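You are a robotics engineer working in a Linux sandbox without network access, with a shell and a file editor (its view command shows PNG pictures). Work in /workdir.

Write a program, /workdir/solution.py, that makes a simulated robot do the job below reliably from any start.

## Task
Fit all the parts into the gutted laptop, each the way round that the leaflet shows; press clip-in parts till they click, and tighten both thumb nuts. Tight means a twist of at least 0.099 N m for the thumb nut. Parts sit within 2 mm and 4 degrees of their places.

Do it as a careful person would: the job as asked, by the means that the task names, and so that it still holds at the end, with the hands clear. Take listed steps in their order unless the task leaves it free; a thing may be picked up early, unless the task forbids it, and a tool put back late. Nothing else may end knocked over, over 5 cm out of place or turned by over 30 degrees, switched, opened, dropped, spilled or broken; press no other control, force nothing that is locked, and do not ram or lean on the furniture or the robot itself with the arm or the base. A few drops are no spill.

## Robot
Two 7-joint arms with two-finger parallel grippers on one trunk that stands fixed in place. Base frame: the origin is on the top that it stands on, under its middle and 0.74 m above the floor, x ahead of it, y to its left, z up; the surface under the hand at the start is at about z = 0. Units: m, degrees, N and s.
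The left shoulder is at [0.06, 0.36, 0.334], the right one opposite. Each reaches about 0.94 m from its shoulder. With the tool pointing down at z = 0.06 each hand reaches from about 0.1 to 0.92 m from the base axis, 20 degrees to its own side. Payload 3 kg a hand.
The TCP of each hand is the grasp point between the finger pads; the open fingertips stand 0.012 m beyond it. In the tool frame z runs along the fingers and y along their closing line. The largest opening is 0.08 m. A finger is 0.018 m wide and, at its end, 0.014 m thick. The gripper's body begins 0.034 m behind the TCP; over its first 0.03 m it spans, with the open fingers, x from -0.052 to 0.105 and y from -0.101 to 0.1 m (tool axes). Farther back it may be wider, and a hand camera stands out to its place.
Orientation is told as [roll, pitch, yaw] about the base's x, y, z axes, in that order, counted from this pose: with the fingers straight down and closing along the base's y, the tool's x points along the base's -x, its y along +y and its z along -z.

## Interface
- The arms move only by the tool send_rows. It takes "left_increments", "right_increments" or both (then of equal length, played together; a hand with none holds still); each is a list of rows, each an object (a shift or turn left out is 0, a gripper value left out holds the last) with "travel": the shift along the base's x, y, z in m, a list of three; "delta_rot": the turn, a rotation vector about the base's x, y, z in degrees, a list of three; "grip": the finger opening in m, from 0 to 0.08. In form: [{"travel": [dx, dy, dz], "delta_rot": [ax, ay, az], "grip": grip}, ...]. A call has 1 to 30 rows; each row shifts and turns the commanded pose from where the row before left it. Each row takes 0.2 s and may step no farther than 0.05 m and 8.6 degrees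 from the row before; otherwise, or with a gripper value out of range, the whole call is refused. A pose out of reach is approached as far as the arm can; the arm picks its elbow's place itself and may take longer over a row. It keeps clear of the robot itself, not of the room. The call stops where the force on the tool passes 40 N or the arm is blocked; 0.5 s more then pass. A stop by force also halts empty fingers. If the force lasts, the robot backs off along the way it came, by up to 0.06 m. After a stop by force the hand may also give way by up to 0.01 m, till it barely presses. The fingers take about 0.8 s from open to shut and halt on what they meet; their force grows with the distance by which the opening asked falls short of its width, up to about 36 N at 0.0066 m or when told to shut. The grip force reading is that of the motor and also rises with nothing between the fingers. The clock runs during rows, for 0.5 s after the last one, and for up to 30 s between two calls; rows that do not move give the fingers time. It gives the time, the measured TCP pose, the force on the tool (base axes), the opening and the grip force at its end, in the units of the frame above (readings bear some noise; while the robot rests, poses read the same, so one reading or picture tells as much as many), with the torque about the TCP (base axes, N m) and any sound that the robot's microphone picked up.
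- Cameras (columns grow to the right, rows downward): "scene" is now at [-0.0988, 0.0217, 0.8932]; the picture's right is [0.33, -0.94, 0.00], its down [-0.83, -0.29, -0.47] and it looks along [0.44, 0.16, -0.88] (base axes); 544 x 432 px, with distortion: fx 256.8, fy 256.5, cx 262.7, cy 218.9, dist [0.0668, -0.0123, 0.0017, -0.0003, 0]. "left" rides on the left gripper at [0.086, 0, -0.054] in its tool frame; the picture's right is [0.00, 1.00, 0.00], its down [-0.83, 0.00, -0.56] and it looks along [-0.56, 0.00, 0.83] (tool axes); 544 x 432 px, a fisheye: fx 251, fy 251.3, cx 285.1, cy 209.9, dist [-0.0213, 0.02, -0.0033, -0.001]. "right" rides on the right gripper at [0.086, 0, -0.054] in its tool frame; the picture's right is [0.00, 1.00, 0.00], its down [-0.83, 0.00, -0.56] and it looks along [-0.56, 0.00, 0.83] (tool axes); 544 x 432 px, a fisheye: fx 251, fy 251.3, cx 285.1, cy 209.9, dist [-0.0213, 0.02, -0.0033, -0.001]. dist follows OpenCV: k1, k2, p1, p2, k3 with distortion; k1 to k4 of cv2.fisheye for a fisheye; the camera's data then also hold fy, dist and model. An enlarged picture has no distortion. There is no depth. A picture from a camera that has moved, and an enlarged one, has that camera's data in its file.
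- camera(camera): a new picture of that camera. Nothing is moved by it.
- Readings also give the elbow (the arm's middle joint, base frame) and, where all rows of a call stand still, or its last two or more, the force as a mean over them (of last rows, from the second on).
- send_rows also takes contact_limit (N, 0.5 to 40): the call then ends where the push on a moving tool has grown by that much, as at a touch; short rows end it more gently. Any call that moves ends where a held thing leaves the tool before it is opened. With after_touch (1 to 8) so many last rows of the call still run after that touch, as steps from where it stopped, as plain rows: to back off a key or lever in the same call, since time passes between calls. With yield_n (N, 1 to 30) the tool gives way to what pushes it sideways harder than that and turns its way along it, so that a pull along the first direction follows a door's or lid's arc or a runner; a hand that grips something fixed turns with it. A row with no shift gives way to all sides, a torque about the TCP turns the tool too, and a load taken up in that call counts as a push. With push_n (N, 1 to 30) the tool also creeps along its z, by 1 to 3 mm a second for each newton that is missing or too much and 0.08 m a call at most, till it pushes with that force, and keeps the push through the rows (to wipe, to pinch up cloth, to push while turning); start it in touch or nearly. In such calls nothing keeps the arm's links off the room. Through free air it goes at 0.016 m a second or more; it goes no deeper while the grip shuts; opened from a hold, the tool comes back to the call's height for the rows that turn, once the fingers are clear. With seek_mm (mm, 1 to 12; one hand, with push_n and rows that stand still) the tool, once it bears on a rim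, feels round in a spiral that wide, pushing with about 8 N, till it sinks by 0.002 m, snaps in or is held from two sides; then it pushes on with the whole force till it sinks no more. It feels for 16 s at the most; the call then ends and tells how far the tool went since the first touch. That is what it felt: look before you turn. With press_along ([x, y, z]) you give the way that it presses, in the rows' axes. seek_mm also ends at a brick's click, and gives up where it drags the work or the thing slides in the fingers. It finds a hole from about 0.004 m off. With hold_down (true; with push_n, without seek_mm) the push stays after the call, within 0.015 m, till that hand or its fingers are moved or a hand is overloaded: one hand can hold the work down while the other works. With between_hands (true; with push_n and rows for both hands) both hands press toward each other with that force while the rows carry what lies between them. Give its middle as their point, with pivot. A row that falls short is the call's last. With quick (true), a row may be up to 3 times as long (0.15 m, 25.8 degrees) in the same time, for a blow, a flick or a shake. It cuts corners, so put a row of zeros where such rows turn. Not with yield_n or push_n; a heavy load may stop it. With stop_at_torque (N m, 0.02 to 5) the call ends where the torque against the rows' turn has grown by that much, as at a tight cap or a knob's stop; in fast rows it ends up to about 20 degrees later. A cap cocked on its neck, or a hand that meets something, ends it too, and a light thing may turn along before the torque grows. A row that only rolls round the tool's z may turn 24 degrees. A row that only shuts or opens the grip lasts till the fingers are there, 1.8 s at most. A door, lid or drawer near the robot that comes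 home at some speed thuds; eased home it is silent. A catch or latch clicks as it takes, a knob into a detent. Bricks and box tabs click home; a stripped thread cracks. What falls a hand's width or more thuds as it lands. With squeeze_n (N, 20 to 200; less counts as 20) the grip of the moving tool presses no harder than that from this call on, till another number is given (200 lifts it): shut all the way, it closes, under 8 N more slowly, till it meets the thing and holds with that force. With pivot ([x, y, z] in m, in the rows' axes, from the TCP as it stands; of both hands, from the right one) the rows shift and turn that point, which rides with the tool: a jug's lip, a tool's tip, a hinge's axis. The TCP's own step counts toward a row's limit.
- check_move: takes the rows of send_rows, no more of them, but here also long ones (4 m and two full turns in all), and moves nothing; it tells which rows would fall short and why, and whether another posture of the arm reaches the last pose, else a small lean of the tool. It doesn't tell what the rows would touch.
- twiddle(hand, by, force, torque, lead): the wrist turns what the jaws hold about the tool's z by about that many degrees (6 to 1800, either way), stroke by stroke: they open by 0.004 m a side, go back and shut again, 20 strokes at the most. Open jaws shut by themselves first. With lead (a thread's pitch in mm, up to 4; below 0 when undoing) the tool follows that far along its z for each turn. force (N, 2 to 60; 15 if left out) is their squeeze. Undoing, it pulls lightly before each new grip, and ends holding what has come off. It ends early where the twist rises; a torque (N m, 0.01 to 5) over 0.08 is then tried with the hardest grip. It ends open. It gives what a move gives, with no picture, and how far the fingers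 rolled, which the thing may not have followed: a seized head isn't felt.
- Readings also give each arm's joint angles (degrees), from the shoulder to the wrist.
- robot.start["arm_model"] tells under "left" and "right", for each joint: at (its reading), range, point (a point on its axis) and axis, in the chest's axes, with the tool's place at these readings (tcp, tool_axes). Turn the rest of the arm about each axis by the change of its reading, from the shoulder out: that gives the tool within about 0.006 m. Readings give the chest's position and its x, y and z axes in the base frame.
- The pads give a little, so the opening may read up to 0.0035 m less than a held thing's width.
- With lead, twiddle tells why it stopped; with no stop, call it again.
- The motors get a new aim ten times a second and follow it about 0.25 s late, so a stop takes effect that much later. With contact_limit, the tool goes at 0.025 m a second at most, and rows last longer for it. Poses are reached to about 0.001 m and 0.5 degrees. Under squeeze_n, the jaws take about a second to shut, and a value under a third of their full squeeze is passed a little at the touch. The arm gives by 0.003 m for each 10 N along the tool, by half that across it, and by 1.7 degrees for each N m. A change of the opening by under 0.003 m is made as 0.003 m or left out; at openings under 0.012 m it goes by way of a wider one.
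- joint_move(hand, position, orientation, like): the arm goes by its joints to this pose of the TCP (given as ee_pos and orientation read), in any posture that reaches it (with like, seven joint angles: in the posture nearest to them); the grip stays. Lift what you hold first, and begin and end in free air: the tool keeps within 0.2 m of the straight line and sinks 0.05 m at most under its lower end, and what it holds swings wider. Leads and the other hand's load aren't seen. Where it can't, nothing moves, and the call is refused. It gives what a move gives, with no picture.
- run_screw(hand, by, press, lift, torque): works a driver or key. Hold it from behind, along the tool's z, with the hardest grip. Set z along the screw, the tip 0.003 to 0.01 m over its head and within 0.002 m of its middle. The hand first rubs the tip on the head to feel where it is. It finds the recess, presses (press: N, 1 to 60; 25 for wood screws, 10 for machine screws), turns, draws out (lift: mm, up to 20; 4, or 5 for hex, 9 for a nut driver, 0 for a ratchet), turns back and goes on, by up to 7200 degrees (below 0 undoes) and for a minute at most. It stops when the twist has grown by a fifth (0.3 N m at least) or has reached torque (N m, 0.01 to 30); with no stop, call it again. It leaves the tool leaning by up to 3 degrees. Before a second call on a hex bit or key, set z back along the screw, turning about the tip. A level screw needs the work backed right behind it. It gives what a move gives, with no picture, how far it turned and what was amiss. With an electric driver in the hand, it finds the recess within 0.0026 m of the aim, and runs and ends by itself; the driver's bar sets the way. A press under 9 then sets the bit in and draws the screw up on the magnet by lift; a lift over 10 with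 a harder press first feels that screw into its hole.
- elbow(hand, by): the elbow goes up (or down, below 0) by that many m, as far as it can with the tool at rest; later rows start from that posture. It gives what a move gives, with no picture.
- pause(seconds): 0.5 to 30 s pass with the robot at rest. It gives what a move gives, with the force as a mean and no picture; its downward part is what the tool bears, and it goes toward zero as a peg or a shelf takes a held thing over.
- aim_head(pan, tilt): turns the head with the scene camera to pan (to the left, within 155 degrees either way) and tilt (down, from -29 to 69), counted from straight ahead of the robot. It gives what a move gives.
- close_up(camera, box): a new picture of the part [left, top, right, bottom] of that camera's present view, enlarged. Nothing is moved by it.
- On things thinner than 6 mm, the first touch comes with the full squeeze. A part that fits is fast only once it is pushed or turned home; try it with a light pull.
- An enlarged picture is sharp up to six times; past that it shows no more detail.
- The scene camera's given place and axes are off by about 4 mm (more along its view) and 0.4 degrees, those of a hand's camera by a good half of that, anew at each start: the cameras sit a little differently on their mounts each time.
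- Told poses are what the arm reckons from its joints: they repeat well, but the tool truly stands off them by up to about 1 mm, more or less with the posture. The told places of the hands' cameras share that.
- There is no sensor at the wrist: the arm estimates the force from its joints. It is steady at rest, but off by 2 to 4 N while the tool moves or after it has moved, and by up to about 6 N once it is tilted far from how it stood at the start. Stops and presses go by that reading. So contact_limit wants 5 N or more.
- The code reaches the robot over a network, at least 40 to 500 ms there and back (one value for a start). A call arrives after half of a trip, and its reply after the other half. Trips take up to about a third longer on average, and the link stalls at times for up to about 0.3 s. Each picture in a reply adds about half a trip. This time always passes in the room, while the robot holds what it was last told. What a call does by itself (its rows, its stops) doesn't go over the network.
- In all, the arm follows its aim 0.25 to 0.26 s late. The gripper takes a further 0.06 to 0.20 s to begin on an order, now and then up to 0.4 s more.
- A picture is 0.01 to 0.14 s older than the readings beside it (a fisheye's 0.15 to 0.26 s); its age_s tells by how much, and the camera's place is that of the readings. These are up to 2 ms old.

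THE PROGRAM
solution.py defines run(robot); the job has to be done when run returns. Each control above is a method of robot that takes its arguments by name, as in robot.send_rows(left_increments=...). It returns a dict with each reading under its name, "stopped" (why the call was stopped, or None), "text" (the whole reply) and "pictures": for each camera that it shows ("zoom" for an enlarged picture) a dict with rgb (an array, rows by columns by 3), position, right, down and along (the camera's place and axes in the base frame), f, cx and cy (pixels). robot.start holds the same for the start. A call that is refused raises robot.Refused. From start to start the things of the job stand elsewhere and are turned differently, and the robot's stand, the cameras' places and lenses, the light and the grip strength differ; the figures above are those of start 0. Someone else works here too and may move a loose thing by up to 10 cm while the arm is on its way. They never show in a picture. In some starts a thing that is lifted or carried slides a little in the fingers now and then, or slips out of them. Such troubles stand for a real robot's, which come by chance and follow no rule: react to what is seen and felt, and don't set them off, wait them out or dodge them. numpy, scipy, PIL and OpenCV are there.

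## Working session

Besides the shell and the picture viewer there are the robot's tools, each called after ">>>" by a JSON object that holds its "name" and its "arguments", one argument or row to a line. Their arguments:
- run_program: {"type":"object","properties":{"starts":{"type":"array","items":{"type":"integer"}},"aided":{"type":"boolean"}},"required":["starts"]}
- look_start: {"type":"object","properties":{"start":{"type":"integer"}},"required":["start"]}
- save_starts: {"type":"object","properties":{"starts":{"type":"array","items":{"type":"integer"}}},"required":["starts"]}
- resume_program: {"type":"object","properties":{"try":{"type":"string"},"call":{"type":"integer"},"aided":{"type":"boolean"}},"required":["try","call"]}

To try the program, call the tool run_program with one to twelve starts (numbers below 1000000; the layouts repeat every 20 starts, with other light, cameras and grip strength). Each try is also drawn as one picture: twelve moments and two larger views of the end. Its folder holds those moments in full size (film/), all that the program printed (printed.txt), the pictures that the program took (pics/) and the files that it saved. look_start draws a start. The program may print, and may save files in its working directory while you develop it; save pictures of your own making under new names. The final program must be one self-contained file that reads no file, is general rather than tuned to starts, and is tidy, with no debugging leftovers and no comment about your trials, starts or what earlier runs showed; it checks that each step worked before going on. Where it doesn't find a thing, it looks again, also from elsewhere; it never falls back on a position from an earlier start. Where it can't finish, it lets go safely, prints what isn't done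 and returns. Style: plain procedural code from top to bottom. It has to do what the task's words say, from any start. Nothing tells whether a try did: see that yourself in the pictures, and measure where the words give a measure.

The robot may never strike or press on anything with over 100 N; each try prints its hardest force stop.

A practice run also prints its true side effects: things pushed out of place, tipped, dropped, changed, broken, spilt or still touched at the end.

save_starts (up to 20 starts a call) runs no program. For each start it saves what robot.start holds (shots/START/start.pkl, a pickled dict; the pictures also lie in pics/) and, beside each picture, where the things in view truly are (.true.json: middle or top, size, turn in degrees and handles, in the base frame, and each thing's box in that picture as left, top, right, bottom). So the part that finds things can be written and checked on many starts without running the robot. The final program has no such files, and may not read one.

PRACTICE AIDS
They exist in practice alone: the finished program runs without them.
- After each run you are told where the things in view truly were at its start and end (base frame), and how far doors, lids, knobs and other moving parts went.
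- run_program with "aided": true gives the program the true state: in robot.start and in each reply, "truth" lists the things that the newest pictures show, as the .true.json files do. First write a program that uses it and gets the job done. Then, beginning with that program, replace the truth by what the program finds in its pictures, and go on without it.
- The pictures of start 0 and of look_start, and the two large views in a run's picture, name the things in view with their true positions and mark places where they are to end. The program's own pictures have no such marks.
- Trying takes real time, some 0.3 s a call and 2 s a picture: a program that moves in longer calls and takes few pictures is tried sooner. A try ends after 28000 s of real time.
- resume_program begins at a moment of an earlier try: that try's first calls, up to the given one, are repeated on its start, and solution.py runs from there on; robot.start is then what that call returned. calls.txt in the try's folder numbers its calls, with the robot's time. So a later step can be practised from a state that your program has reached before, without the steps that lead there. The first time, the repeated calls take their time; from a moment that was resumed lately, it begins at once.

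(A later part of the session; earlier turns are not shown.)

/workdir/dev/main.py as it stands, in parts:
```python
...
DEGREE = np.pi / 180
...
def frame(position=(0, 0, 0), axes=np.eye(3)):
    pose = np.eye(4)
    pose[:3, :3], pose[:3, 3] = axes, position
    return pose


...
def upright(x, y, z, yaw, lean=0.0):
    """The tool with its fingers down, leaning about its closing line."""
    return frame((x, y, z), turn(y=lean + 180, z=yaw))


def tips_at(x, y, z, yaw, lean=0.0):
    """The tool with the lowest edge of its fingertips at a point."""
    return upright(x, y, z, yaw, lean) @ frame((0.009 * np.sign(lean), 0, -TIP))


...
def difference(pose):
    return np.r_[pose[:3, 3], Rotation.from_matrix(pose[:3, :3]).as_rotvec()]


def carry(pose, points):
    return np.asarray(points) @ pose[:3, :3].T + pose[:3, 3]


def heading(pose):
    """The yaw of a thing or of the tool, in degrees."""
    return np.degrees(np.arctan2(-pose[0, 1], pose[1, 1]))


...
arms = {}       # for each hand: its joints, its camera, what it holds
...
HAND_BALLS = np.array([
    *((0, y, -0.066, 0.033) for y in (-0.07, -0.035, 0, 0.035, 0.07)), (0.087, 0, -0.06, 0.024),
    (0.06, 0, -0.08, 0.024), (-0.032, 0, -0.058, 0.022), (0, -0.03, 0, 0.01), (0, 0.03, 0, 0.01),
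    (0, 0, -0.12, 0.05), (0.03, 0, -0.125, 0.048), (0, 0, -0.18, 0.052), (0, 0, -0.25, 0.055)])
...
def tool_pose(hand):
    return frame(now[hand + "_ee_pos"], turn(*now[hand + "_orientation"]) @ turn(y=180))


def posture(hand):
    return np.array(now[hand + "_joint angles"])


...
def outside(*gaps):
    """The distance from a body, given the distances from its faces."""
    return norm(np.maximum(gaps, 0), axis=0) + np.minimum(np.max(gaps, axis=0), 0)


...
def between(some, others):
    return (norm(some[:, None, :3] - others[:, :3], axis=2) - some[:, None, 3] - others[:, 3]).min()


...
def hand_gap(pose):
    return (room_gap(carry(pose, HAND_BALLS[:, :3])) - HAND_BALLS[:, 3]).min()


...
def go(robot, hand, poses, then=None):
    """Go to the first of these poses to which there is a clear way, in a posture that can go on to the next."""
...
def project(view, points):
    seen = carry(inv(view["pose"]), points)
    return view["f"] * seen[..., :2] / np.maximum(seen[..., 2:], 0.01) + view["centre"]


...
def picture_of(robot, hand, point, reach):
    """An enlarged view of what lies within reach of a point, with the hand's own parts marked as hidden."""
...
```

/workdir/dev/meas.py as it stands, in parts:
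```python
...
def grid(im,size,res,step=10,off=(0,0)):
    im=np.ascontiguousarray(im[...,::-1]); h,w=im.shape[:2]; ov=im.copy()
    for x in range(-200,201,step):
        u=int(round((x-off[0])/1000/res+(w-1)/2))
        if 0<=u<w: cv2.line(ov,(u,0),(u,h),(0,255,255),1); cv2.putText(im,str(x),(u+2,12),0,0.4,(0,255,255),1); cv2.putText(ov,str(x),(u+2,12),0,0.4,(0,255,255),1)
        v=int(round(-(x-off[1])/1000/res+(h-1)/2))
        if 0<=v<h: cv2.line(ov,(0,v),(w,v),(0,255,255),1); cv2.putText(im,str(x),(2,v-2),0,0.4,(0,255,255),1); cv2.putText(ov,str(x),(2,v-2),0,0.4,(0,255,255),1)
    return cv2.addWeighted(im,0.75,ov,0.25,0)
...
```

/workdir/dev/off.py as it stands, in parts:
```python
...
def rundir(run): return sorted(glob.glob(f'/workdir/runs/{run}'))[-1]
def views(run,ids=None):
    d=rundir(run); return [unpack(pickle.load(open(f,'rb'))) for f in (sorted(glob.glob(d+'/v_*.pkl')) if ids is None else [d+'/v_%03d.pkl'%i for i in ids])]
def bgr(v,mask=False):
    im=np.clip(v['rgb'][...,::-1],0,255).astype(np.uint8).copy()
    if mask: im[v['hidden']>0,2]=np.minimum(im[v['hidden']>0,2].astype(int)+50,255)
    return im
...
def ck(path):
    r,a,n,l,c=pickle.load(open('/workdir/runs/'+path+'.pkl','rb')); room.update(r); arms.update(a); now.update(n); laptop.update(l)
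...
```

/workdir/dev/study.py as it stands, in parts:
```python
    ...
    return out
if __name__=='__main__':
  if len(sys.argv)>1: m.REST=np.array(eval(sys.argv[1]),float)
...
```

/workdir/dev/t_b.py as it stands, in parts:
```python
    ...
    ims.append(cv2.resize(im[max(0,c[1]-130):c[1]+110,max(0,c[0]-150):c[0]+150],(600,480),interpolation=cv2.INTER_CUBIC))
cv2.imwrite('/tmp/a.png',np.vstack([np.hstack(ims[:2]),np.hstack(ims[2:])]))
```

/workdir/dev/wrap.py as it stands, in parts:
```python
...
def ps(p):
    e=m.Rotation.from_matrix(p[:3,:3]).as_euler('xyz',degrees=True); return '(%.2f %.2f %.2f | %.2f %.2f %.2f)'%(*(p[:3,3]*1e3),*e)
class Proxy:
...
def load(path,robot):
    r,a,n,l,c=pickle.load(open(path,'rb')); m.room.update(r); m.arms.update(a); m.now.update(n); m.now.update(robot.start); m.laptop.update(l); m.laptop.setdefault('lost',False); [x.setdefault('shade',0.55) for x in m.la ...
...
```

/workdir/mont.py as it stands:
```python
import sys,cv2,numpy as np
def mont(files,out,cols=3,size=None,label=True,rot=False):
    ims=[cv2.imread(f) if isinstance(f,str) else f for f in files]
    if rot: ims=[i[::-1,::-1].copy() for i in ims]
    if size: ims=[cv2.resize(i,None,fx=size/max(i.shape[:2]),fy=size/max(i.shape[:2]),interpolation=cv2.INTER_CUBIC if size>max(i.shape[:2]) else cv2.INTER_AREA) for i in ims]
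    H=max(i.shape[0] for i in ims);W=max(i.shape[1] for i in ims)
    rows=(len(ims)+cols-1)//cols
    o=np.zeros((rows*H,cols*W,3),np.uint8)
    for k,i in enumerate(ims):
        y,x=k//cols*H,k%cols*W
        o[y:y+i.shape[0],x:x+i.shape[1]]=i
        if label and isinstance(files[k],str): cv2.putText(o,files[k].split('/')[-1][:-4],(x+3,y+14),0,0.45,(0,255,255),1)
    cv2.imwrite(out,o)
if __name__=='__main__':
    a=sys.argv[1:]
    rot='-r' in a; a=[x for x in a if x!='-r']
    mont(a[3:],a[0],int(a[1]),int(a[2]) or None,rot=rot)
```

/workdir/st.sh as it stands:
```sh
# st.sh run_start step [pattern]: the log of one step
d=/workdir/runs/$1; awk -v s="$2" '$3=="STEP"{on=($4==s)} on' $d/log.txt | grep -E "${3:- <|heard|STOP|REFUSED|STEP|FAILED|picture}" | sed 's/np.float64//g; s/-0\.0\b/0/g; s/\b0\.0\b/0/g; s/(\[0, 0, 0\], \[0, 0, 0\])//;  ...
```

```bash
cd /workdir; grep CHECKPOINT runs/043_start6/log.txt | head -2; cat > solution.py <<'EOF'
import sys; sys.path.insert(0,'/workdir/dev')
from wrap import *
from main import *
def row(a,b): return {"travel":(b[:3,3]-a[:3,3]).tolist(),"delta_rot":np.degrees(difference(b@inv(a))[3:]).tolist()}
def run(robot):
    robot=Proxy(robot); load('/workdir/runs/043_start6/ck_ready.pkl',robot)
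    go(robot,'right',[upright(0.36,0.25,0.1,60)])
    t=tool_pose('right')
    for yaw,z in ((0,0.03),(90,0.03),(45,0.03),(180,0.03)):
        a=upright(0.33,0.36,z,yaw); b=upright(0.1,0.36,z,yaw); t0=time.time()
        r=robot.check_move(right_increments=[row(t,a),row(a,b)])
        print(time.time()-t0,{k:v for k,v in r.items() if k!='pictures'})
EOF
```

```text
 106   171 CHECKPOINT ready call 106
 126   184 CHECKPOINT picked0 call 126
```

>>> {"name": "resume_program", "arguments": {
  "try": "043_start6",
  "call": 106
}}

```text
start 6: the program ran to its end; ended at 213 s after 11 calls; force stops 0; side effects: none; picture: runs/044_start6/film.png
truly, at the start (base frame, m): gutted laptop middle [0.331, 0.196, 0.009], turned -90.0 degrees; main board middle [0.375, 0.692, 0.015], turned 93.0 degrees; heat sink middle [0.413, 0.459, 0.009], turned -99.0 degrees; cooling fan middle [0.4, 0.6, 0.005], turned -94.0 degrees; port board middle [0.532, -0.238, 0.005], turned -174.0 degrees; laptop speaker middle [0.42, -0.231, 0.005], turned -46.0 degrees; laptop speaker middle [0.646, -0.005, 0.005], turned 156.0 degrees; processor middle [0.266, -0.12, 0.015], turned -94.0 degrees; ram module middle [0.266, -0.046, 0.016], turned -94.0 degrees; ram module middle [0.327, -0.05, 0.016], turned -94.0 degrees; solid state stick middle [0.323, -0.148, 0.016], turned -94.0 degrees; wifi card middle [0.262, -0.18, 0.016], turned -94.0 degrees; coin cell middle [0.314, -0.22, 0.016], turned -94.0 degrees; thumb nut middle [0.574, 0.012, 0.005], turned -36.0 degrees; thumb nut middle [0.051, -0.222, 0.005], turned 71.0 degrees; charging jack middle [0.643, -0.085, 0.006], turned -124.0 degrees
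truly, at the end (base frame, m): gutted laptop middle [0.331, 0.196, 0.009], turned -90.0 degrees; main board middle [0.375, 0.692, 0.015], turned 93.0 degrees; heat sink middle [0.413, 0.459, 0.009], turned -99.0 degrees; cooling fan middle [0.4, 0.6, 0.005], turned -94.0 degrees; port board middle [0.532, -0.238, 0.005], turned -174.0 degrees; laptop speaker middle [0.42, -0.231, 0.005], turned -46.0 degrees; laptop speaker middle [0.646, -0.005, 0.005], turned 156.0 degrees; processor middle [0.266, -0.12, 0.015], turned -94.0 degrees; ram module middle [0.266, -0.046, 0.016], turned -94.0 degrees; ram module middle [0.327, -0.05, 0.016], turned -94.0 degrees; solid state stick middle [0.323, -0.148, 0.016], turned -94.0 degrees; wifi card middle [0.262, -0.18, 0.016], turned -94.0 degrees; thumb nut middle [0.574, 0.012, 0.005], turned -36.0 degrees; thumb nut middle [0.051, -0.222, 0.005], turned 71.0 degrees; charging jack middle [0.643, -0.085, 0.006], turned -124.0 degrees; hinge cover middle [0.118, -0.064, 0.005], turned -41.0 degrees
0.16260647773742676 {'stopped': None, 'text': "right hand would fall short: row 2 (row 2: the arm would meet the robot's body; short by 0.172 m and 0.0 degrees; no clear posture reaches the last pose from here)", 'right hand would fall short': "row 2 (row 2: the arm would meet the robot's body; short by 0.172 m and 0.0 degrees; no clear posture reaches the last pose from here)"}
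0.1425633430480957 {'stopped': None, 'text': "right hand would fall short: row 2 (row 2: the arm would meet the robot's body; short by 0.167 m and 0.0 degrees; no clear posture reaches the last pose from here)", 'right hand would fall short': "row 2 (row 2: the arm would meet the robot's body; short by 0.167 m and 0.0 degrees; no clear posture reaches the last pose from here)"}
0.1435239315032959 {'stopped': None, 'text': "right hand would fall short: row 2 (row 2: the arm would meet the robot's body; short by 0.125 m and 0.0 degrees; no clear posture reaches the last pose from here)", 'right hand would fall short': "row 2 (row 2: the arm would meet the robot's body; short by 0.125 m and 0.0 degrees; no clear posture reaches the last pose from here)"}
0.2075824737548828 {'stopped': None, 'text': "right hand would fall short: row 2 (row 2: the arm would meet the robot's body; short by 0.115 m and 0.0 degrees; no clear posture reaches the last pose from here)", 'right hand would fall short': "row 2 (row 2: the arm would meet the robot's body; short by 0.115 m and 0.0 degrees; no clear posture reaches the last pose from here)"}
```

```bash
cd /workdir; cat > solution.py <<'EOF'
import sys,re; sys.path.insert(0,'/workdir/dev')
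from wrap import *
from main import *
def row(a,b,g): return {"travel":(b[:3,3]-a[:3,3]).tolist(),"delta_rot":np.degrees(difference(b@inv(a))[3:]).tolist(),"grip":g}
def run(robot):
    robot=Proxy(robot); load('/workdir/runs/043_start6/ck_ready.pkl',robot)
    rng=np.random.default_rng(0); out=[]
    for name,hand,centre,home,phis,yaws,n in (('base','right',(0.06,0.36),(0.36,0.2),(-110,50),(-30,100,200),260),('pole','right',(0,0),(0.3,-0.02),(-100,45),(-30,100,200),130),('pole','left',(0,0),(0.3,0.02),(-45,100),(-100,-200,30),130)):
        for y0 in yaws:
            try: go(robot,hand,[upright(*home,0.1,y0+d) for d in (0,20,-20,40,-40)])
            except Trouble as e: print(name,hand,y0,e); continue
            t=tool_pose(hand)
            for i in range(n):
                phi=rng.uniform(*phis)*DEGREE; u=np.array([np.cos(phi),np.sin(phi)]); yaw=heading(t)+rng.uniform(-70,70)
                lean=rng.choice([0,0,0,15,-15,28,-24,38,46]); z=rng.choice([0.002,0.002,0.015,0.05]); g=float(rng.choice([0.03,0.08]))
                R=0.26 if name=='base' else 0.22
                a=tips_at(*(centre+R*u),z,yaw,lean); b=tips_at(*(centre+0.04*u),z,yaw,lean)
                mid=tips_at(*home,0.05,yaw,lean)
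                r=robot.check_move(**{hand+'_increments':[row(t,mid,g),row(mid,a,g),row(a,b,g)]})
                out.append((name,hand,a,b,g,r['text'],posture(hand)))
            pickle.dump(out,open('probe.pkl','wb'))
EOF
```

```text
(no output)
```

>>> {"name": "resume_program", "arguments": {
  "try": "043_start6",
  "call": 106
}}

```text
start 6: the program ran to its end; ended at 488 s after 1582 calls; force stops 0; side effects: none; picture: runs/045_start6/film.png
truly, at the start (base frame, m): gutted laptop middle [0.331, 0.196, 0.009], turned -90.0 degrees; main board middle [0.375, 0.692, 0.015], turned 93.0 degrees; heat sink middle [0.413, 0.459, 0.009], turned -99.0 degrees; cooling fan middle [0.4, 0.6, 0.005], turned -94.0 degrees; port board middle [0.532, -0.238, 0.005], turned -174.0 degrees; laptop speaker middle [0.42, -0.231, 0.005], turned -46.0 degrees; laptop speaker middle [0.646, -0.005, 0.005], turned 156.0 degrees; processor middle [0.266, -0.12, 0.015], turned -94.0 degrees; ram module middle [0.266, -0.046, 0.016], turned -94.0 degrees; ram module middle [0.327, -0.05, 0.016], turned -94.0 degrees; solid state stick middle [0.323, -0.148, 0.016], turned -94.0 degrees; wifi card middle [0.262, -0.18, 0.016], turned -94.0 degrees; coin cell middle [0.314, -0.22, 0.016], turned -94.0 degrees; thumb nut middle [0.574, 0.012, 0.005], turned -36.0 degrees; thumb nut middle [0.051, -0.222, 0.005], turned 71.0 degrees; charging jack middle [0.643, -0.085, 0.006], turned -124.0 degrees
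truly, at the end (base frame, m): gutted laptop middle [0.331, 0.196, 0.009], turned -90.0 degrees; main board middle [0.375, 0.692, 0.015], turned 93.0 degrees; heat sink middle [0.413, 0.459, 0.009], turned -99.0 degrees; port board middle [0.532, -0.238, 0.005], turned -174.0 degrees; laptop speaker middle [0.42, -0.231, 0.005], turned -46.0 degrees; laptop speaker middle [0.646, -0.005, 0.005], turned 156.0 degrees; processor middle [0.266, -0.12, 0.015], turned -94.0 degrees; ram module middle [0.266, -0.046, 0.016], turned -94.0 degrees; ram module middle [0.327, -0.05, 0.016], turned -94.0 degrees; solid state stick middle [0.323, -0.148, 0.016], turned -94.0 degrees; wifi card middle [0.262, -0.18, 0.016], turned -94.0 degrees; coin cell middle [0.314, -0.22, 0.016], turned -94.0 degrees; thumb nut middle [0.574, 0.012, 0.005], turned -36.0 degrees; thumb nut middle [0.051, -0.222, 0.005], turned 71.0 degrees; charging jack middle [0.643, -0.085, 0.006], turned -124.0 degrees; hinge cover middle [0.118, -0.064, 0.005], turned -41.0 degrees
```

```bash
cd /workdir; cat > dev/guard.py <<'EOF'
exec(open('/workdir/dev/off.py').read())
import re,collections
ck('043_start6/ck_ready')
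raw=pickle.load(open(rundir('045_start6')+'/probe.pkl','rb'))
D=[]
for name,hand,a,b,g,text,q in raw:
    mm=re.match(r"\w+ hand would fall short: row 3 \(row 3: the arm would meet the robot's body; short by ([\d.]+) m and ([\d.]+) deg",text)
    if mm and float(mm[2])<0.5:
        s=float(mm[1]); L=norm(a[:3,3]-b[:3,3])
        if s<L-0.003:
            p=b.copy(); p[:3,3]+=(a[:3,3]-b[:3,3])*s/L; D.append((name,hand,p,g))
if __name__=='__main__':
    print(collections.Counter((r[0],re.sub(r'[\d.]+ (m|degrees)','N',r[5])[:230]) for r in raw).most_common(8))
    print(collections.Counter(d[:2] for d in D))
    for name in('base','pole'):
        gaps=[]
        for n,hand,p,g in D:
            if n==name:
                own=np.c_[carry(p,HAND_BALLS[:,:3]),HAND_BALLS[:,3]]
                gaps.append(between(own,arms['left']['resting'])-0.02 if n=='base' else hand_gap(p))
        print(name,np.percentile(gaps,[0,5,25,50,75,95,100])*1e3)
EOF
python dev/guard.py
```

```text
[(('base', "right hand would fall short: row 3 (row 3: the arm would meet the robot's body; short by N and N; no clear posture reaches the last pose from here)"), 372), (('pole', "left hand would fall short: row 3 (row 3: the arm would meet the robot's body; short by N and N; no clear posture reaches the last pose from here)"), 245), (('pole', "right hand would fall short: row 3 (row 3: the arm would meet the robot's body; short by N and N; no clear posture reaches the last pose from here)"), 241), (('base', 'right hand would fall short: row 2, 3 (row 2: the arm is stretched; short by N and N; no clear posture reaches the last pose from here)'), 150), (('base', "right hand would fall short: row 2, 3 (row 2: the arm would meet the robot's body; short by N and N; no clear posture reaches the last pose from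 here)"), 142), (('pole', "left hand would fall short: row 2, 3 (row 2: the arm would meet the robot's body; short by N and N; no clear posture reaches the last pose from here)"), 82), (('pole', "right hand would fall short: row 2, 3 (row 2: the arm would meet the robot's body; short by N and N; no clear posture reaches the last pose from here)"), 78), (('base', 'right hand would fall short: row 3 (row 3: the arm would meet the other arm; short by N and N; no clear posture reaches the last pose from here)'), 68)]
Counter({('base', 'right'): 371, ('pole', 'right'): 261, ('pole', 'left'): 252})
base [-48.82123173 -25.12685931  -0.85775179   4.49943767   9.39883718  17.21803459  63.88138194]
pole [-60.09538117 -41.75769184 -28.45231838 -18.13483415 -10.71397523  11.48401466 110.7254076 ]
```

```bash
cd /workdir; cat > dev/guard2.py <<'EOF'
__name__='x'
exec(open('/workdir/dev/guard.py').read())
import matplotlib; matplotlib.use('Agg'); import matplotlib.pyplot as plt
fig,ax=plt.subplots(2,3,figsize=(18,11))
for r,(name,c) in enumerate((('base',(0.06,0.36)),('pole',(0,0)))):
    rows=[]
    for n,hand,p,g in D:
        if n!=name: continue
        B=HAND_BALLS.copy(); B[8,1]=-g/2-0.007; B[9,1]=g/2+0.007
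        P_=carry(p,B[:,:3])-(*c,0); d=norm(P_[:,:2],axis=1)-B[:,3]; k=d.argmin()
        rows.append((d[k]*1e3,k,np.degrees(np.arctan2(P_[k,1],P_[k,0])),P_[k,2]*1e3))
    R=np.array(rows)
    ax[r,0].scatter(R[:,2],R[:,0],c=R[:,1],cmap='tab20',vmin=0,vmax=19,s=12); ax[r,0].grid()
    ax[r,1].scatter(R[:,3],R[:,0],c=R[:,1],cmap='tab20',vmin=0,vmax=19,s=12); ax[r,1].grid()
    ax[r,2].scatter(R[:,1]+np.random.rand(len(R))*.5,R[:,0],c=R[:,1],cmap='tab20',vmin=0,vmax=19,s=12); ax[r,2].grid()
plt.tight_layout(); plt.savefig('/tmp/a.png',dpi=75)
EOF
python dev/guard2.py
```

```text
Traceback (most recent call last):
  File "/workdir/dev/guard2.py", line 3, in <module>
    import matplotlib; matplotlib.use('Agg'); import matplotlib.pyplot as plt
    ^^^^^^^^^^^^^^^^^
ModuleNotFoundError: No module named 'matplotlib'
```

View /tmp/a.png

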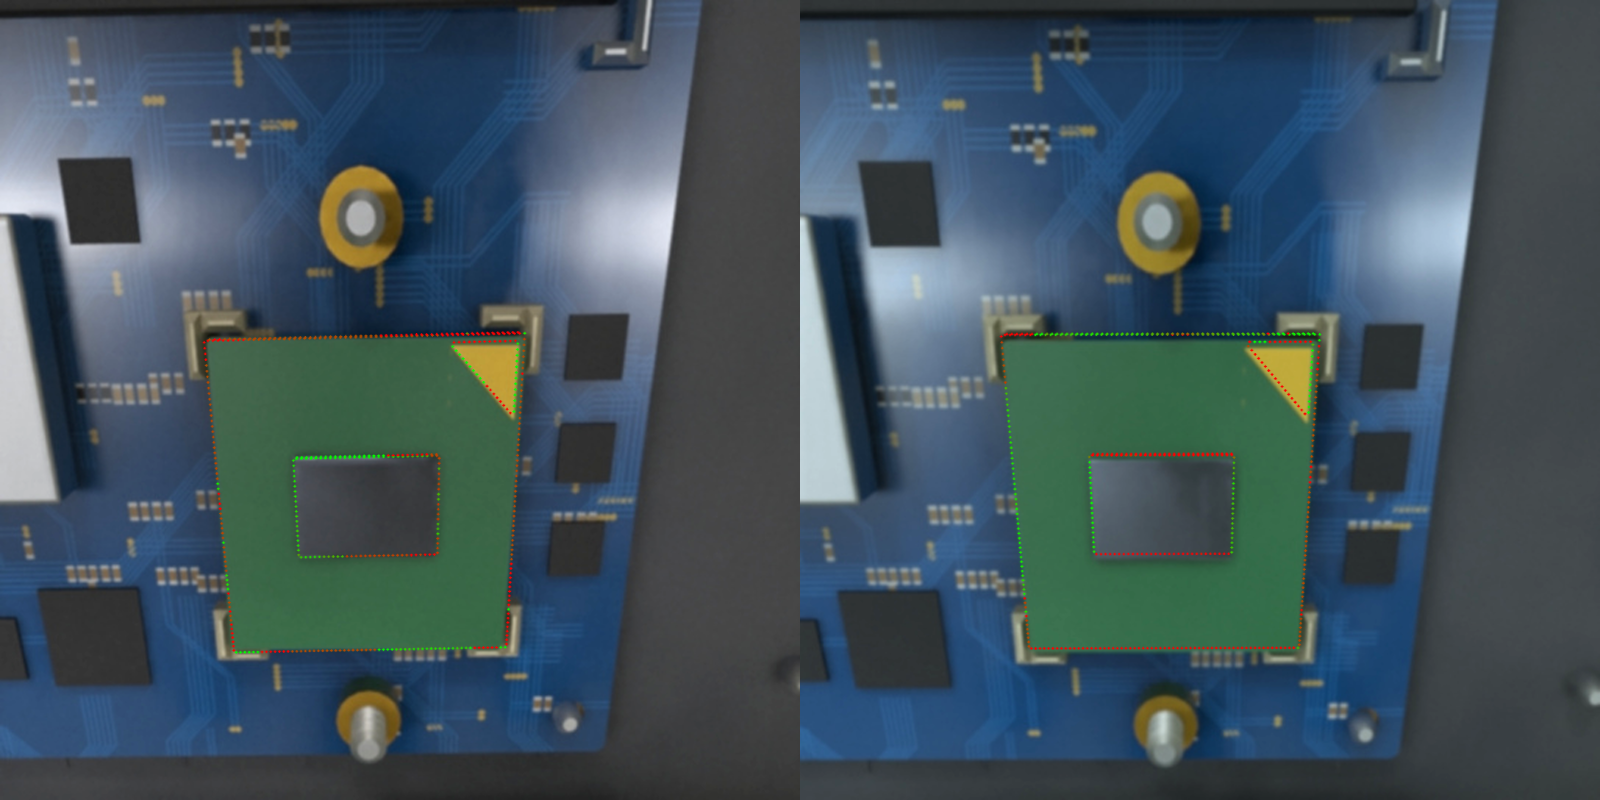

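```bash
cd /workdir; cat >> dev/off.py <<'EOF'
PAL=[(0,0,255),(0,128,255),(0,200,200),(0,200,0),(200,200,0),(255,0,0),(255,0,255),(128,0,128),(0,0,0),(90,90,90),(0,80,140),(140,80,0),(80,140,0),(150,150,255),(255,150,150)]
def scatter(x,y,c=None,xl=None,yl=None,size=(480,400)):
    im=np.full((size[1],size[0],3),255,np.uint8); xl=xl or (min(x),max(x)); yl=yl or (min(y),max(y))
    X=lambda v:int(35+(v-xl[0])/(xl[1]-xl[0])*(size[0]-45)); Y=lambda v:int(size[1]-20-(v-yl[0])/(yl[1]-yl[0])*(size[1]-30))
    for v in np.linspace(*xl,7): cv2.line(im,(X(v),0),(X(v),size[1]-20),(220,)*3); cv2.putText(im,'%.3g'%v,(X(v)-12,size[1]-5),0,.4,(0,0,0))
    for v in np.linspace(*yl,7): cv2.line(im,(35,Y(v)),(size[0],Y(v)),(220,)*3); cv2.putText(im,'%.3g'%v,(0,Y(v)+4),0,.4,(0,0,0))
    for i,(a,b) in enumerate(zip(x,y)): cv2.circle(im,(X(a),Y(b)),2,PAL[int(c[i])%15] if c is not None else (0,0,0),-1)
    return im
EOF
cat > dev/guard2.py <<'EOF'
__name__='x'
exec(open('/workdir/dev/guard.py').read())
out=[]
for r,(name,c) in enumerate((('base',(0.06,0.36)),('pole',(0,0)))):
    rows=[]
    for n,hand,p,g in D:
        if n!=name: continue
        B=HAND_BALLS.copy(); B[8,1]=-g/2-0.007; B[9,1]=g/2+0.007
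        P_=carry(p,B[:,:3])-(*c,0); d=norm(P_[:,:2],axis=1)-B[:,3]; k=d.argmin()
        rows.append((d[k]*1e3,k,np.degrees(np.arctan2(P_[k,1],P_[k,0])),P_[k,2]*1e3))
    R=np.array(rows); yl=(50,170) if r==0 else (0,120)
    out.append(np.hstack([scatter(R[:,2],R[:,0],R[:,1],(-150,150),yl),scatter(R[:,3],R[:,0],R[:,1],(0,300),yl),scatter(R[:,1]+np.random.rand(len(R))*.5,R[:,0],R[:,1],(0,15),yl)]))
cv2.imwrite('/tmp/a.png',np.vstack(out))
EOF
python dev/guard2.py
```

```text
(no output)
```

View /tmp/a.png

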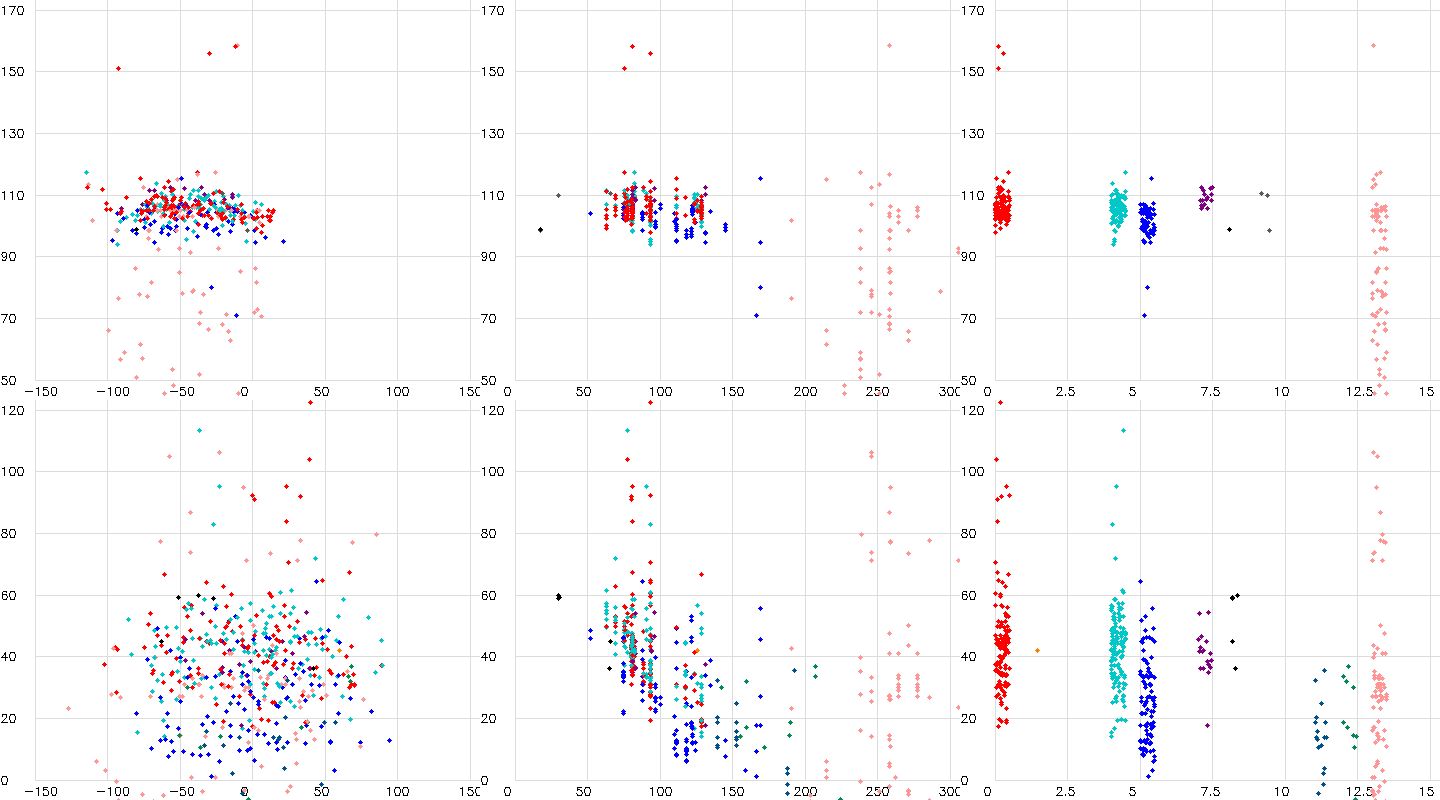

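```bash
cd /workdir; cat > dev/guard3.py <<'EOF'
__name__='x'
exec(open('/workdir/dev/guard.py').read())
def pts(B,g):
    B=B.copy(); B[8,1]=-g/2-0.007; B[9,1]=g/2+0.007; return B
def cyl(P_,cx,R,H,mg): return outside(np.hypot(P_[...,0]-cx,P_[...,1])-R,P_[...,2]-H)-mg
def data(name,c):
    T=np.array([frame(-np.r_[c,0])@p for n,h,p,g in D if n==name]); G=np.array([g for n,h,p,g in D if n==name]); return T,G
def place(T,G,B):
    Bs=np.array([pts(B,g) for g in G]); return np.einsum('nij,nkj->nki',T[:,:3,:3],Bs[...,:3])+T[:,None,:3,3],Bs[...,3]
Tb,Gb=data('base',(0.06,0.36)); Tp,Gp=data('pole',(0,0))
def res(x,full=False):
    B=HAND_BALLS.copy()
    Pb,rb=place(Tb,Gb,B); Pp,rp=place(Tp,Gp,B)
    db=cyl(Pb,x[0],x[1],x[2],x[3])-rb
    dp=np.minimum(cyl(Pp,x[4],x[5],x[6],x[7]),np.hypot(Pp[...,0],Pp[...,1])-x[8])-rp
    if full: return db,dp,Pb,Pp
    return np.r_[db.min(1),dp.min(1)]
x=least_squares(res,[0,0.08,0.14,0.025,0,0.056,0.042,0.025,0.0],loss='cauchy',f_scale=0.003).x
print(x*1e3); db,dp,Pb,Pp=res(x,1); out=[]
for d,P_ in((db,Pb),(dp,Pp)):
    k=d.argmin(1); i=np.arange(len(k)); print(np.percentile(d.min(1),[0,5,25,50,75,95,100])*1e3); Q=P_[i,k]; y=d.min(1)*1e3; yl=(-30,30)
    out.append(np.hstack([scatter(np.degrees(np.arctan2(Q[:,1],Q[:,0])),y,k,(-150,150),yl),scatter(Q[:,2]*1e3,y,k,(0,300),yl),scatter(k+np.random.rand(len(k))*.5,y,k,(0,15),yl)]))
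cv2.imwrite('/tmp/a.png',np.vstack(out))
EOF
python dev/guard3.py
```

```text
[ -0.5018221   37.51590949 114.92930083  68.66501052   0.83420616  54.8961701   52.14392378   2.90487926 -20.29190073]
[-15.2132658   -7.25806922  -2.30738568   0.07763116   2.74455459  11.70149283  62.70841086]
[-16.21201584  -7.87668489  -2.61004052   0.95184048   8.67578083  36.36669003 138.16787491]
```

View /tmp/a.png

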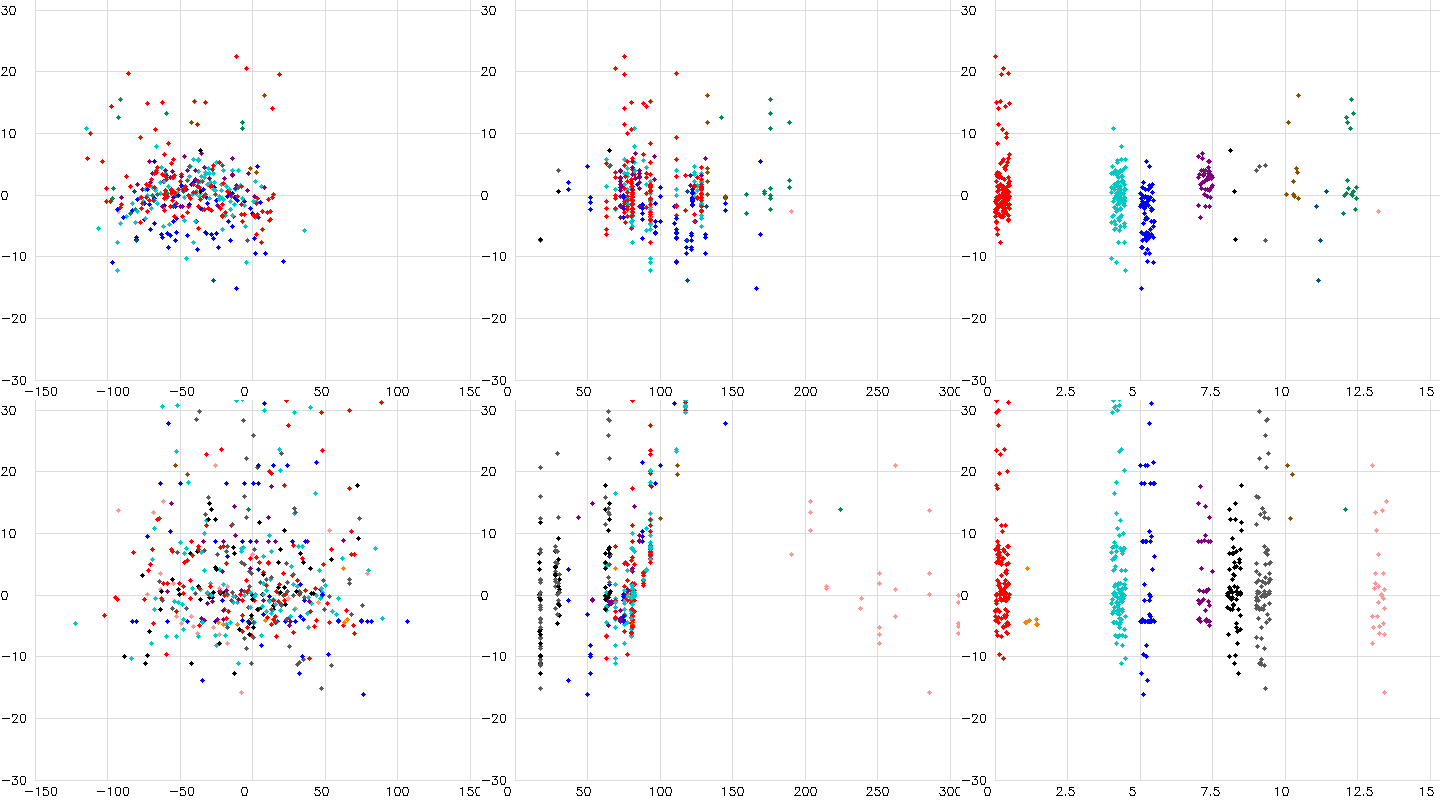

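```bash
cd /workdir; python - <<'EOF'
exec(open('dev/off.py').read())
ims=[cv2.resize(bgr(v),(480,480)) for v in views('043_start3',[195,197,199])]
import glob
fs=sorted(glob.glob('runs/043_start3/film/*')); print(fs[:20])
im=cv2.imread(fs[-3]); print(im.shape)
cv2.imwrite('/tmp/a.png',np.hstack(ims))
EOF
```

```text
['runs/043_start3/film/00_0s.png', 'runs/043_start3/film/01_38s.png', 'runs/043_start3/film/02_147s.png', 'runs/043_start3/film/03_236s.png', 'runs/043_start3/film/04_453s.png', 'runs/043_start3/film/05_694s.png', 'runs/043_start3/film/06_952s.png', 'runs/043_start3/film/07_1171s.png', 'runs/043_start3/film/08_1659s.png', 'runs/043_start3/film/09_2060s.png', 'runs/043_start3/film/10_2668s.png', 'runs/043_start3/film/11_2885s.png']
(400, 640, 3)
```

View /tmp/a.png

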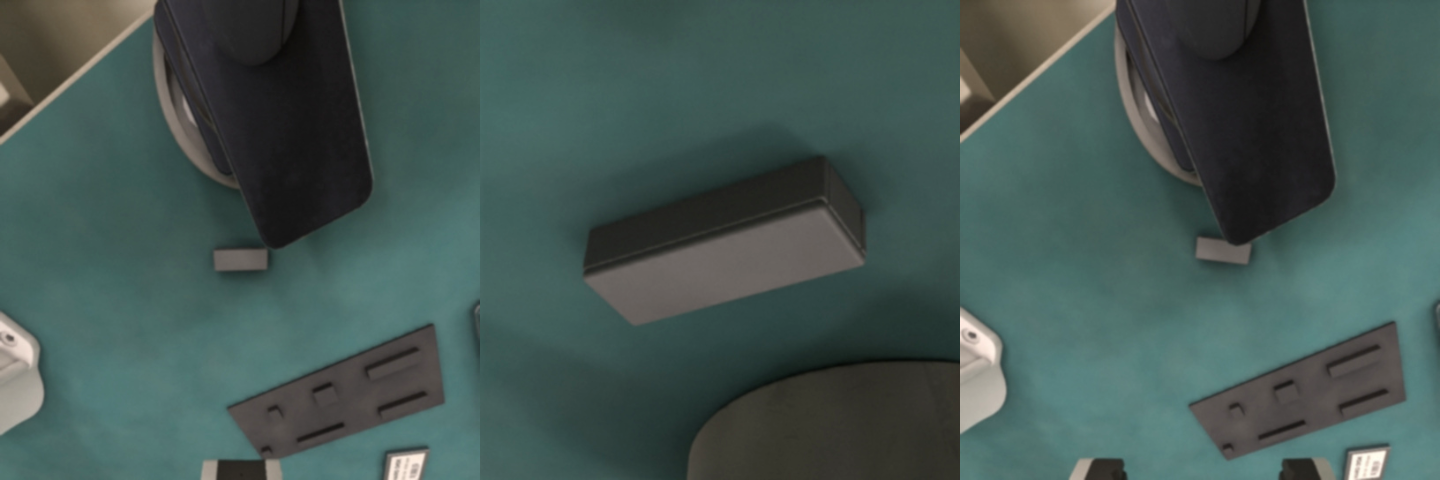

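```bash
cd /workdir; cat > solution.py <<'EOF'
import sys,re; sys.path.insert(0,'/workdir/dev')
from wrap import *
from main import *
def run(robot):
    robot=Proxy(robot); load('/workdir/runs/043_start6/ck_ready.pkl',robot)
    go(robot,'left',[upright(0.25,-0.1,0.3,-90)])
    for lean,pos,yaw in ((-30,(0.12,-0.22,0.12),-60),(-45,(0.15,-0.2,0.2),-55),(-20,(0.2,0.0,0.1),0)):
        try: go(robot,'left',[upright(*pos,yaw,-lean),upright(*pos,yaw+180,lean),upright(*pos,yaw,lean)])
        except Trouble as e: print(e); continue
        print(ps(tool_pose('left')))
        for pan in (0,70):
            robot.aim_head(pan=pan,tilt=62)
            p=robot.camera(camera='left')['pictures']['left']; cv2.imwrite('s_%d_%d.png'%(-lean,pan),p['rgb'][...,::-1])
            m.picture_of(robot,'left',np.array([-0.03,0,0.1]),0.3)
EOF
```

```text
(no output)
```

>>> {"name": "resume_program", "arguments": {
  "try": "043_start6",
  "call": 106
}}

```text
start 6: the program ran to its end; ended at 221 s after 12 calls; force stops 0; side effects: none; picture: runs/046_start6/film.png
truly, at the start (base frame, m): gutted laptop middle [0.331, 0.196, 0.009], turned -90.0 degrees; main board middle [0.375, 0.692, 0.015], turned 93.0 degrees; heat sink middle [0.413, 0.459, 0.009], turned -99.0 degrees; cooling fan middle [0.4, 0.6, 0.005], turned -94.0 degrees; port board middle [0.532, -0.238, 0.005], turned -174.0 degrees; laptop speaker middle [0.42, -0.231, 0.005], turned -46.0 degrees; laptop speaker middle [0.646, -0.005, 0.005], turned 156.0 degrees; processor middle [0.266, -0.12, 0.015], turned -94.0 degrees; ram module middle [0.266, -0.046, 0.016], turned -94.0 degrees; ram module middle [0.327, -0.05, 0.016], turned -94.0 degrees; solid state stick middle [0.323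, -0.148, 0.016], turned -94.0 degrees; wifi card middle [0.262, -0.18, 0.016], turned -94.0 degrees; coin cell middle [0.314, -0.22, 0.016], turned -94.0 degrees; thumb nut middle [0.574, 0.012, 0.005], turned -36.0 degrees; thumb nut middle [0.051, -0.222, 0.005], turned 71.0 degrees; charging jack middle [0.643, -0.085, 0.006], turned -124.0 degrees
truly, at the end (base frame, m): gutted laptop middle [0.331, 0.196, 0.009], turned -90.0 degrees; main board middle [0.375, 0.692, 0.015], turned 93.0 degrees; heat sink middle [0.413, 0.459, 0.009], turned -99.0 degrees; cooling fan middle [0.4, 0.6, 0.005], turned -94.0 degrees; port board middle [0.532, -0.238, 0.005], turned -174.0 degrees; laptop speaker middle [0.42, -0.231, 0.005], turned -46.0 degrees; laptop speaker middle [0.646, -0.005, 0.005], turned 156.0 degrees; processor middle [0.266, -0.12, 0.015], turned -94.0 degrees; ram module middle [0.266, -0.046, 0.016], turned -94.0 degrees; ram module middle [0.327, -0.05, 0.016], turned -94.0 degrees; solid state stick middle [0.323, -0.148, 0.016], turned -94.0 degrees; wifi card middle [0.262, -0.18, 0.016], turned -94.0 degrees; coin cell middle [0.314, -0.22, 0.016], turned -94.0 degrees; thumb nut middle [0.051, -0.222, 0.005], turned 71.0 degrees; charging jack middle [0.643, -0.085, 0.006], turned -124.0 degrees; hinge cover middle [0.118, -0.064, 0.005], turned -41.0 degrees
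the left hand has no clear way to its aim
the left hand has no clear way to its aim
(199.60 -0.20 99.50 | 179.70 -20.20 180.00)
```

```bash
cd /workdir; python - <<'EOF'
exec(open('dev/off.py').read())
V=views('046_start6')
ims=[]
for v in V:
    im=cv2.resize(bgr(v),None,fx=1.3,fy=1.3)
    def dots(P_,c):
        for p in project(v,P_): cv2.circle(im,tuple((p*1.3).astype(int)),1,c,-1)
    a=np.linspace(0,6.28,40)
    for z in (0.11,0.16,0.22): dots(np.c_[.024*np.cos(a),.024*np.sin(a),0*a+z],(0,0,255))
    for z in (0,.042): dots(np.c_[.056*np.cos(a),.056*np.sin(a),0*a+z],(0,255,255))
    for z in (.083,.109):
        for y in(-.029,.029): dots(np.c_[np.linspace(-.124,.072,50),np.full(50,y),np.full(50,z)],(255,0,255))
    ims.append(im)
cv2.imwrite('/tmp/a.png',np.hstack(ims))
EOF
```

```text
(no output)
```

View /tmp/a.png

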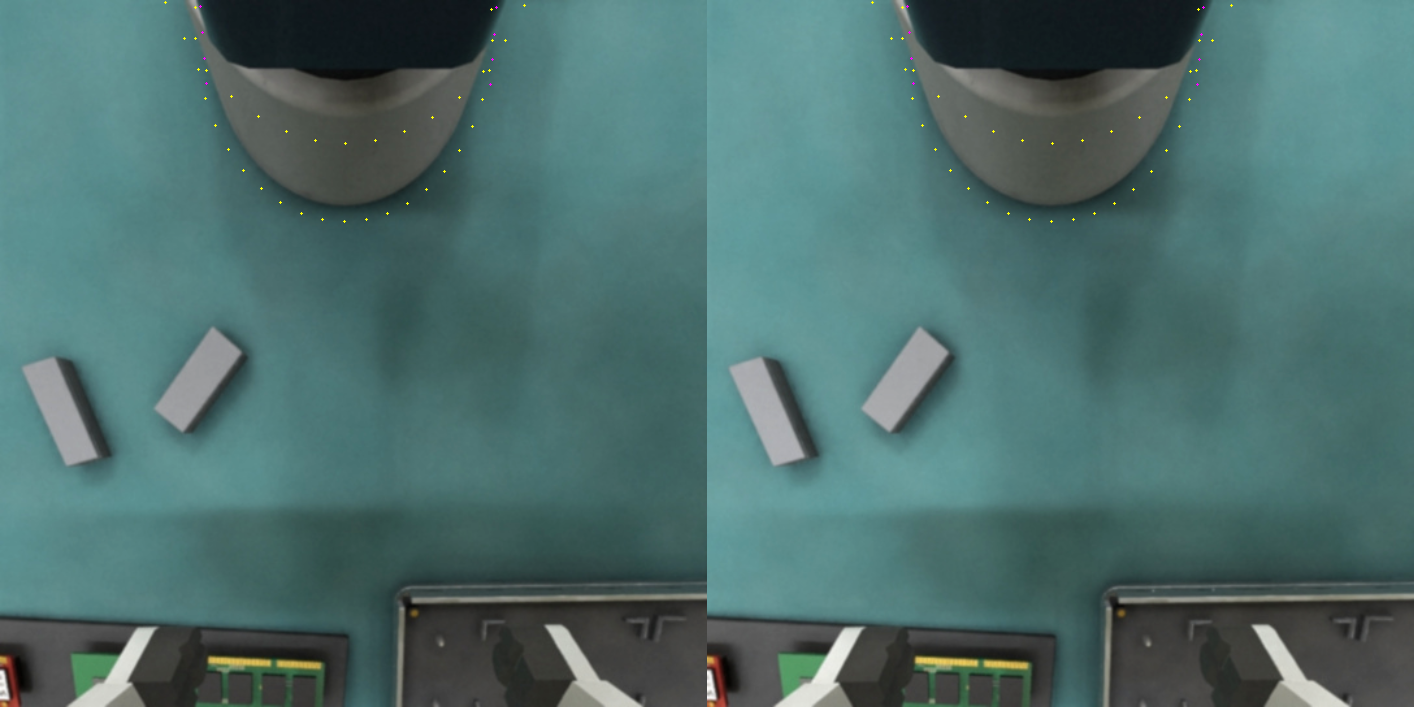

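```bash
cd /workdir; for a in "6 3" "6 12" "6 13" "4 12" "4 13"; do set -- $a; sh st.sh 043_start$1 $2 'TROUBLE|fit check_load|STEP' | grep -B6 -m1 "slid too" | cut -c1-150 | sed 's/±([^)]*)//'; done; sh st.sh 043_start6 15 picture | head -8
```

```text
319 STEP 3 wifi card
345 fit check_load v 67 (262.88 -181.33 58.50 | -0.04 0.00 -93.93) d (-0.11 0.03 0.04 | -0.02 0.00 -0.01)  share 0.1
345 fit check_load v 67 (263.01 -180.82 59.45 | 0.09 -7.66 -93.81) d (-0.63 0.12 0.99 | 0.12 -7.66 0.11)  share 0.85
345 fit check_load v 67 (262.74 -180.79 59.66 | -0.03 -7.65 -93.75) d (-0.64 -0.15 1.20 | -0.01 -7.64 0.17)  share 0
345 <pick TROUBLE the wifi card has slid too far in the fingers
1151 fit check_load v 201 (435.22 139.48 51.95 | -0.05 0.10 -89.77) d (0.01 -0.03 0.05 | -0.03 -0.13 -0.05)  share 0
1151 fit check_load v 201 (435.01 139.47 53.31 | -0.44 0.06 -89.76) d (0.01 -0.24 1.41 | -0.42 -0.16 -0.04)  share 0
1151 fit check_load v 201 (440.98 139.47 56.20 | -14.01 0.09 -89.28) d (0.02 5.72 4.30 | -13.99 -0.13 0.45)  share 0
1158 fit check_load v 203 (435.79 138.77 31.15 | -0.46 0.11 -89.74) d (-0.00 -0.02 0.04 | -0.02 0.05 0.02)  share 0.
1158 fit check_load v 203 (435.80 138.78 31.17 | -0.45 0.39 -89.71) d (-0.02 -0.01 0.06 | -0.01 0.33 0.05)  share 0.
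1158 fit check_load v 203 (440.09 138.80 32.09 | -9.79 0.39 -89.81) d (-0.01 4.27 1.01 | -9.35 0.33 -0.05)  share 0.
1158 <set_in TROUBLE the hinge cover has slid too far in the fingers
1050 STEP 12 hinge cover
1082 fit check_load v 220 (561.08 -205.38 51.21 | 0.00 -0.01 -173.52) d (0.00 -0.00 -0.01 | 0.00 -0.01 0.00)  share 
1082 fit check_load v 220 (561.07 -205.59 51.94 | -0.36 -0.21 -173.48) d (0.04 0.21 0.72 | -0.36 -0.21 0.04)  share 
1082 fit check_load v 220 (561.15 -205.88 51.69 | -0.73 -0.26 -173.55) d (-0.01 0.50 0.48 | -0.73 -0.26 -0.03)  shar
1082 <pick TROUBLE the hinge cover has slid too far in the fingers
1372 picture 232 right [ 0.45 -0.107 -0.001] 0.16
1376 picture 233 right [ 0.451 -0.119 0.006] 0.06646609914662514
1381 picture 234 right [ 0.451 -0.119 0.006] 0.06646609914662514
1392 picture 235 right [ 0.451 -0.119 0.061] 0.06646609914662514
1395 picture 236 right [0.299 0.083 0. ] 0.16
1397 picture 237 right [0.299 0.083 0. ] 0.16
1402 picture 238 left [0.402 0.603 0.004] 0.16
1404 picture 239 left [0.402 0.603 0.004] 0.16
```

```bash
cd /workdir; python - <<'EOF'
exec(open('dev/off.py').read())
ims=[cv2.resize(bgr(v),(380,380)) for v in views('043_start6',[67,199,201,203,236,237])+views('043_start4',[219,220])]
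cv2.imwrite('/tmp/a.png',np.vstack([np.hstack(ims[:4]),np.hstack(ims[4:])]))
EOF
W=400 sh st.sh 043_start4 12 'fit check_load' | head -3 | grep -o 'share.*'; W=400 sh st.sh 043_start6 12 'fit check_load' | head -16 | grep -o 'v [0-9]* \|share.*' | tr '\n' ' '
```

```text
share 0.00
share 0.29
share 0.29
v 188  share 0.28 v 188  share 0.28 v 188  share 0.28 v 189  share 0.39 v 189  share 0.39 v 189  share 0.26 v 191  share 0.61 v 191  share 0.61 v 191  share 0.61 v 193  share 0.48 v 193  share 0.47 v 193  share 0.74 
```

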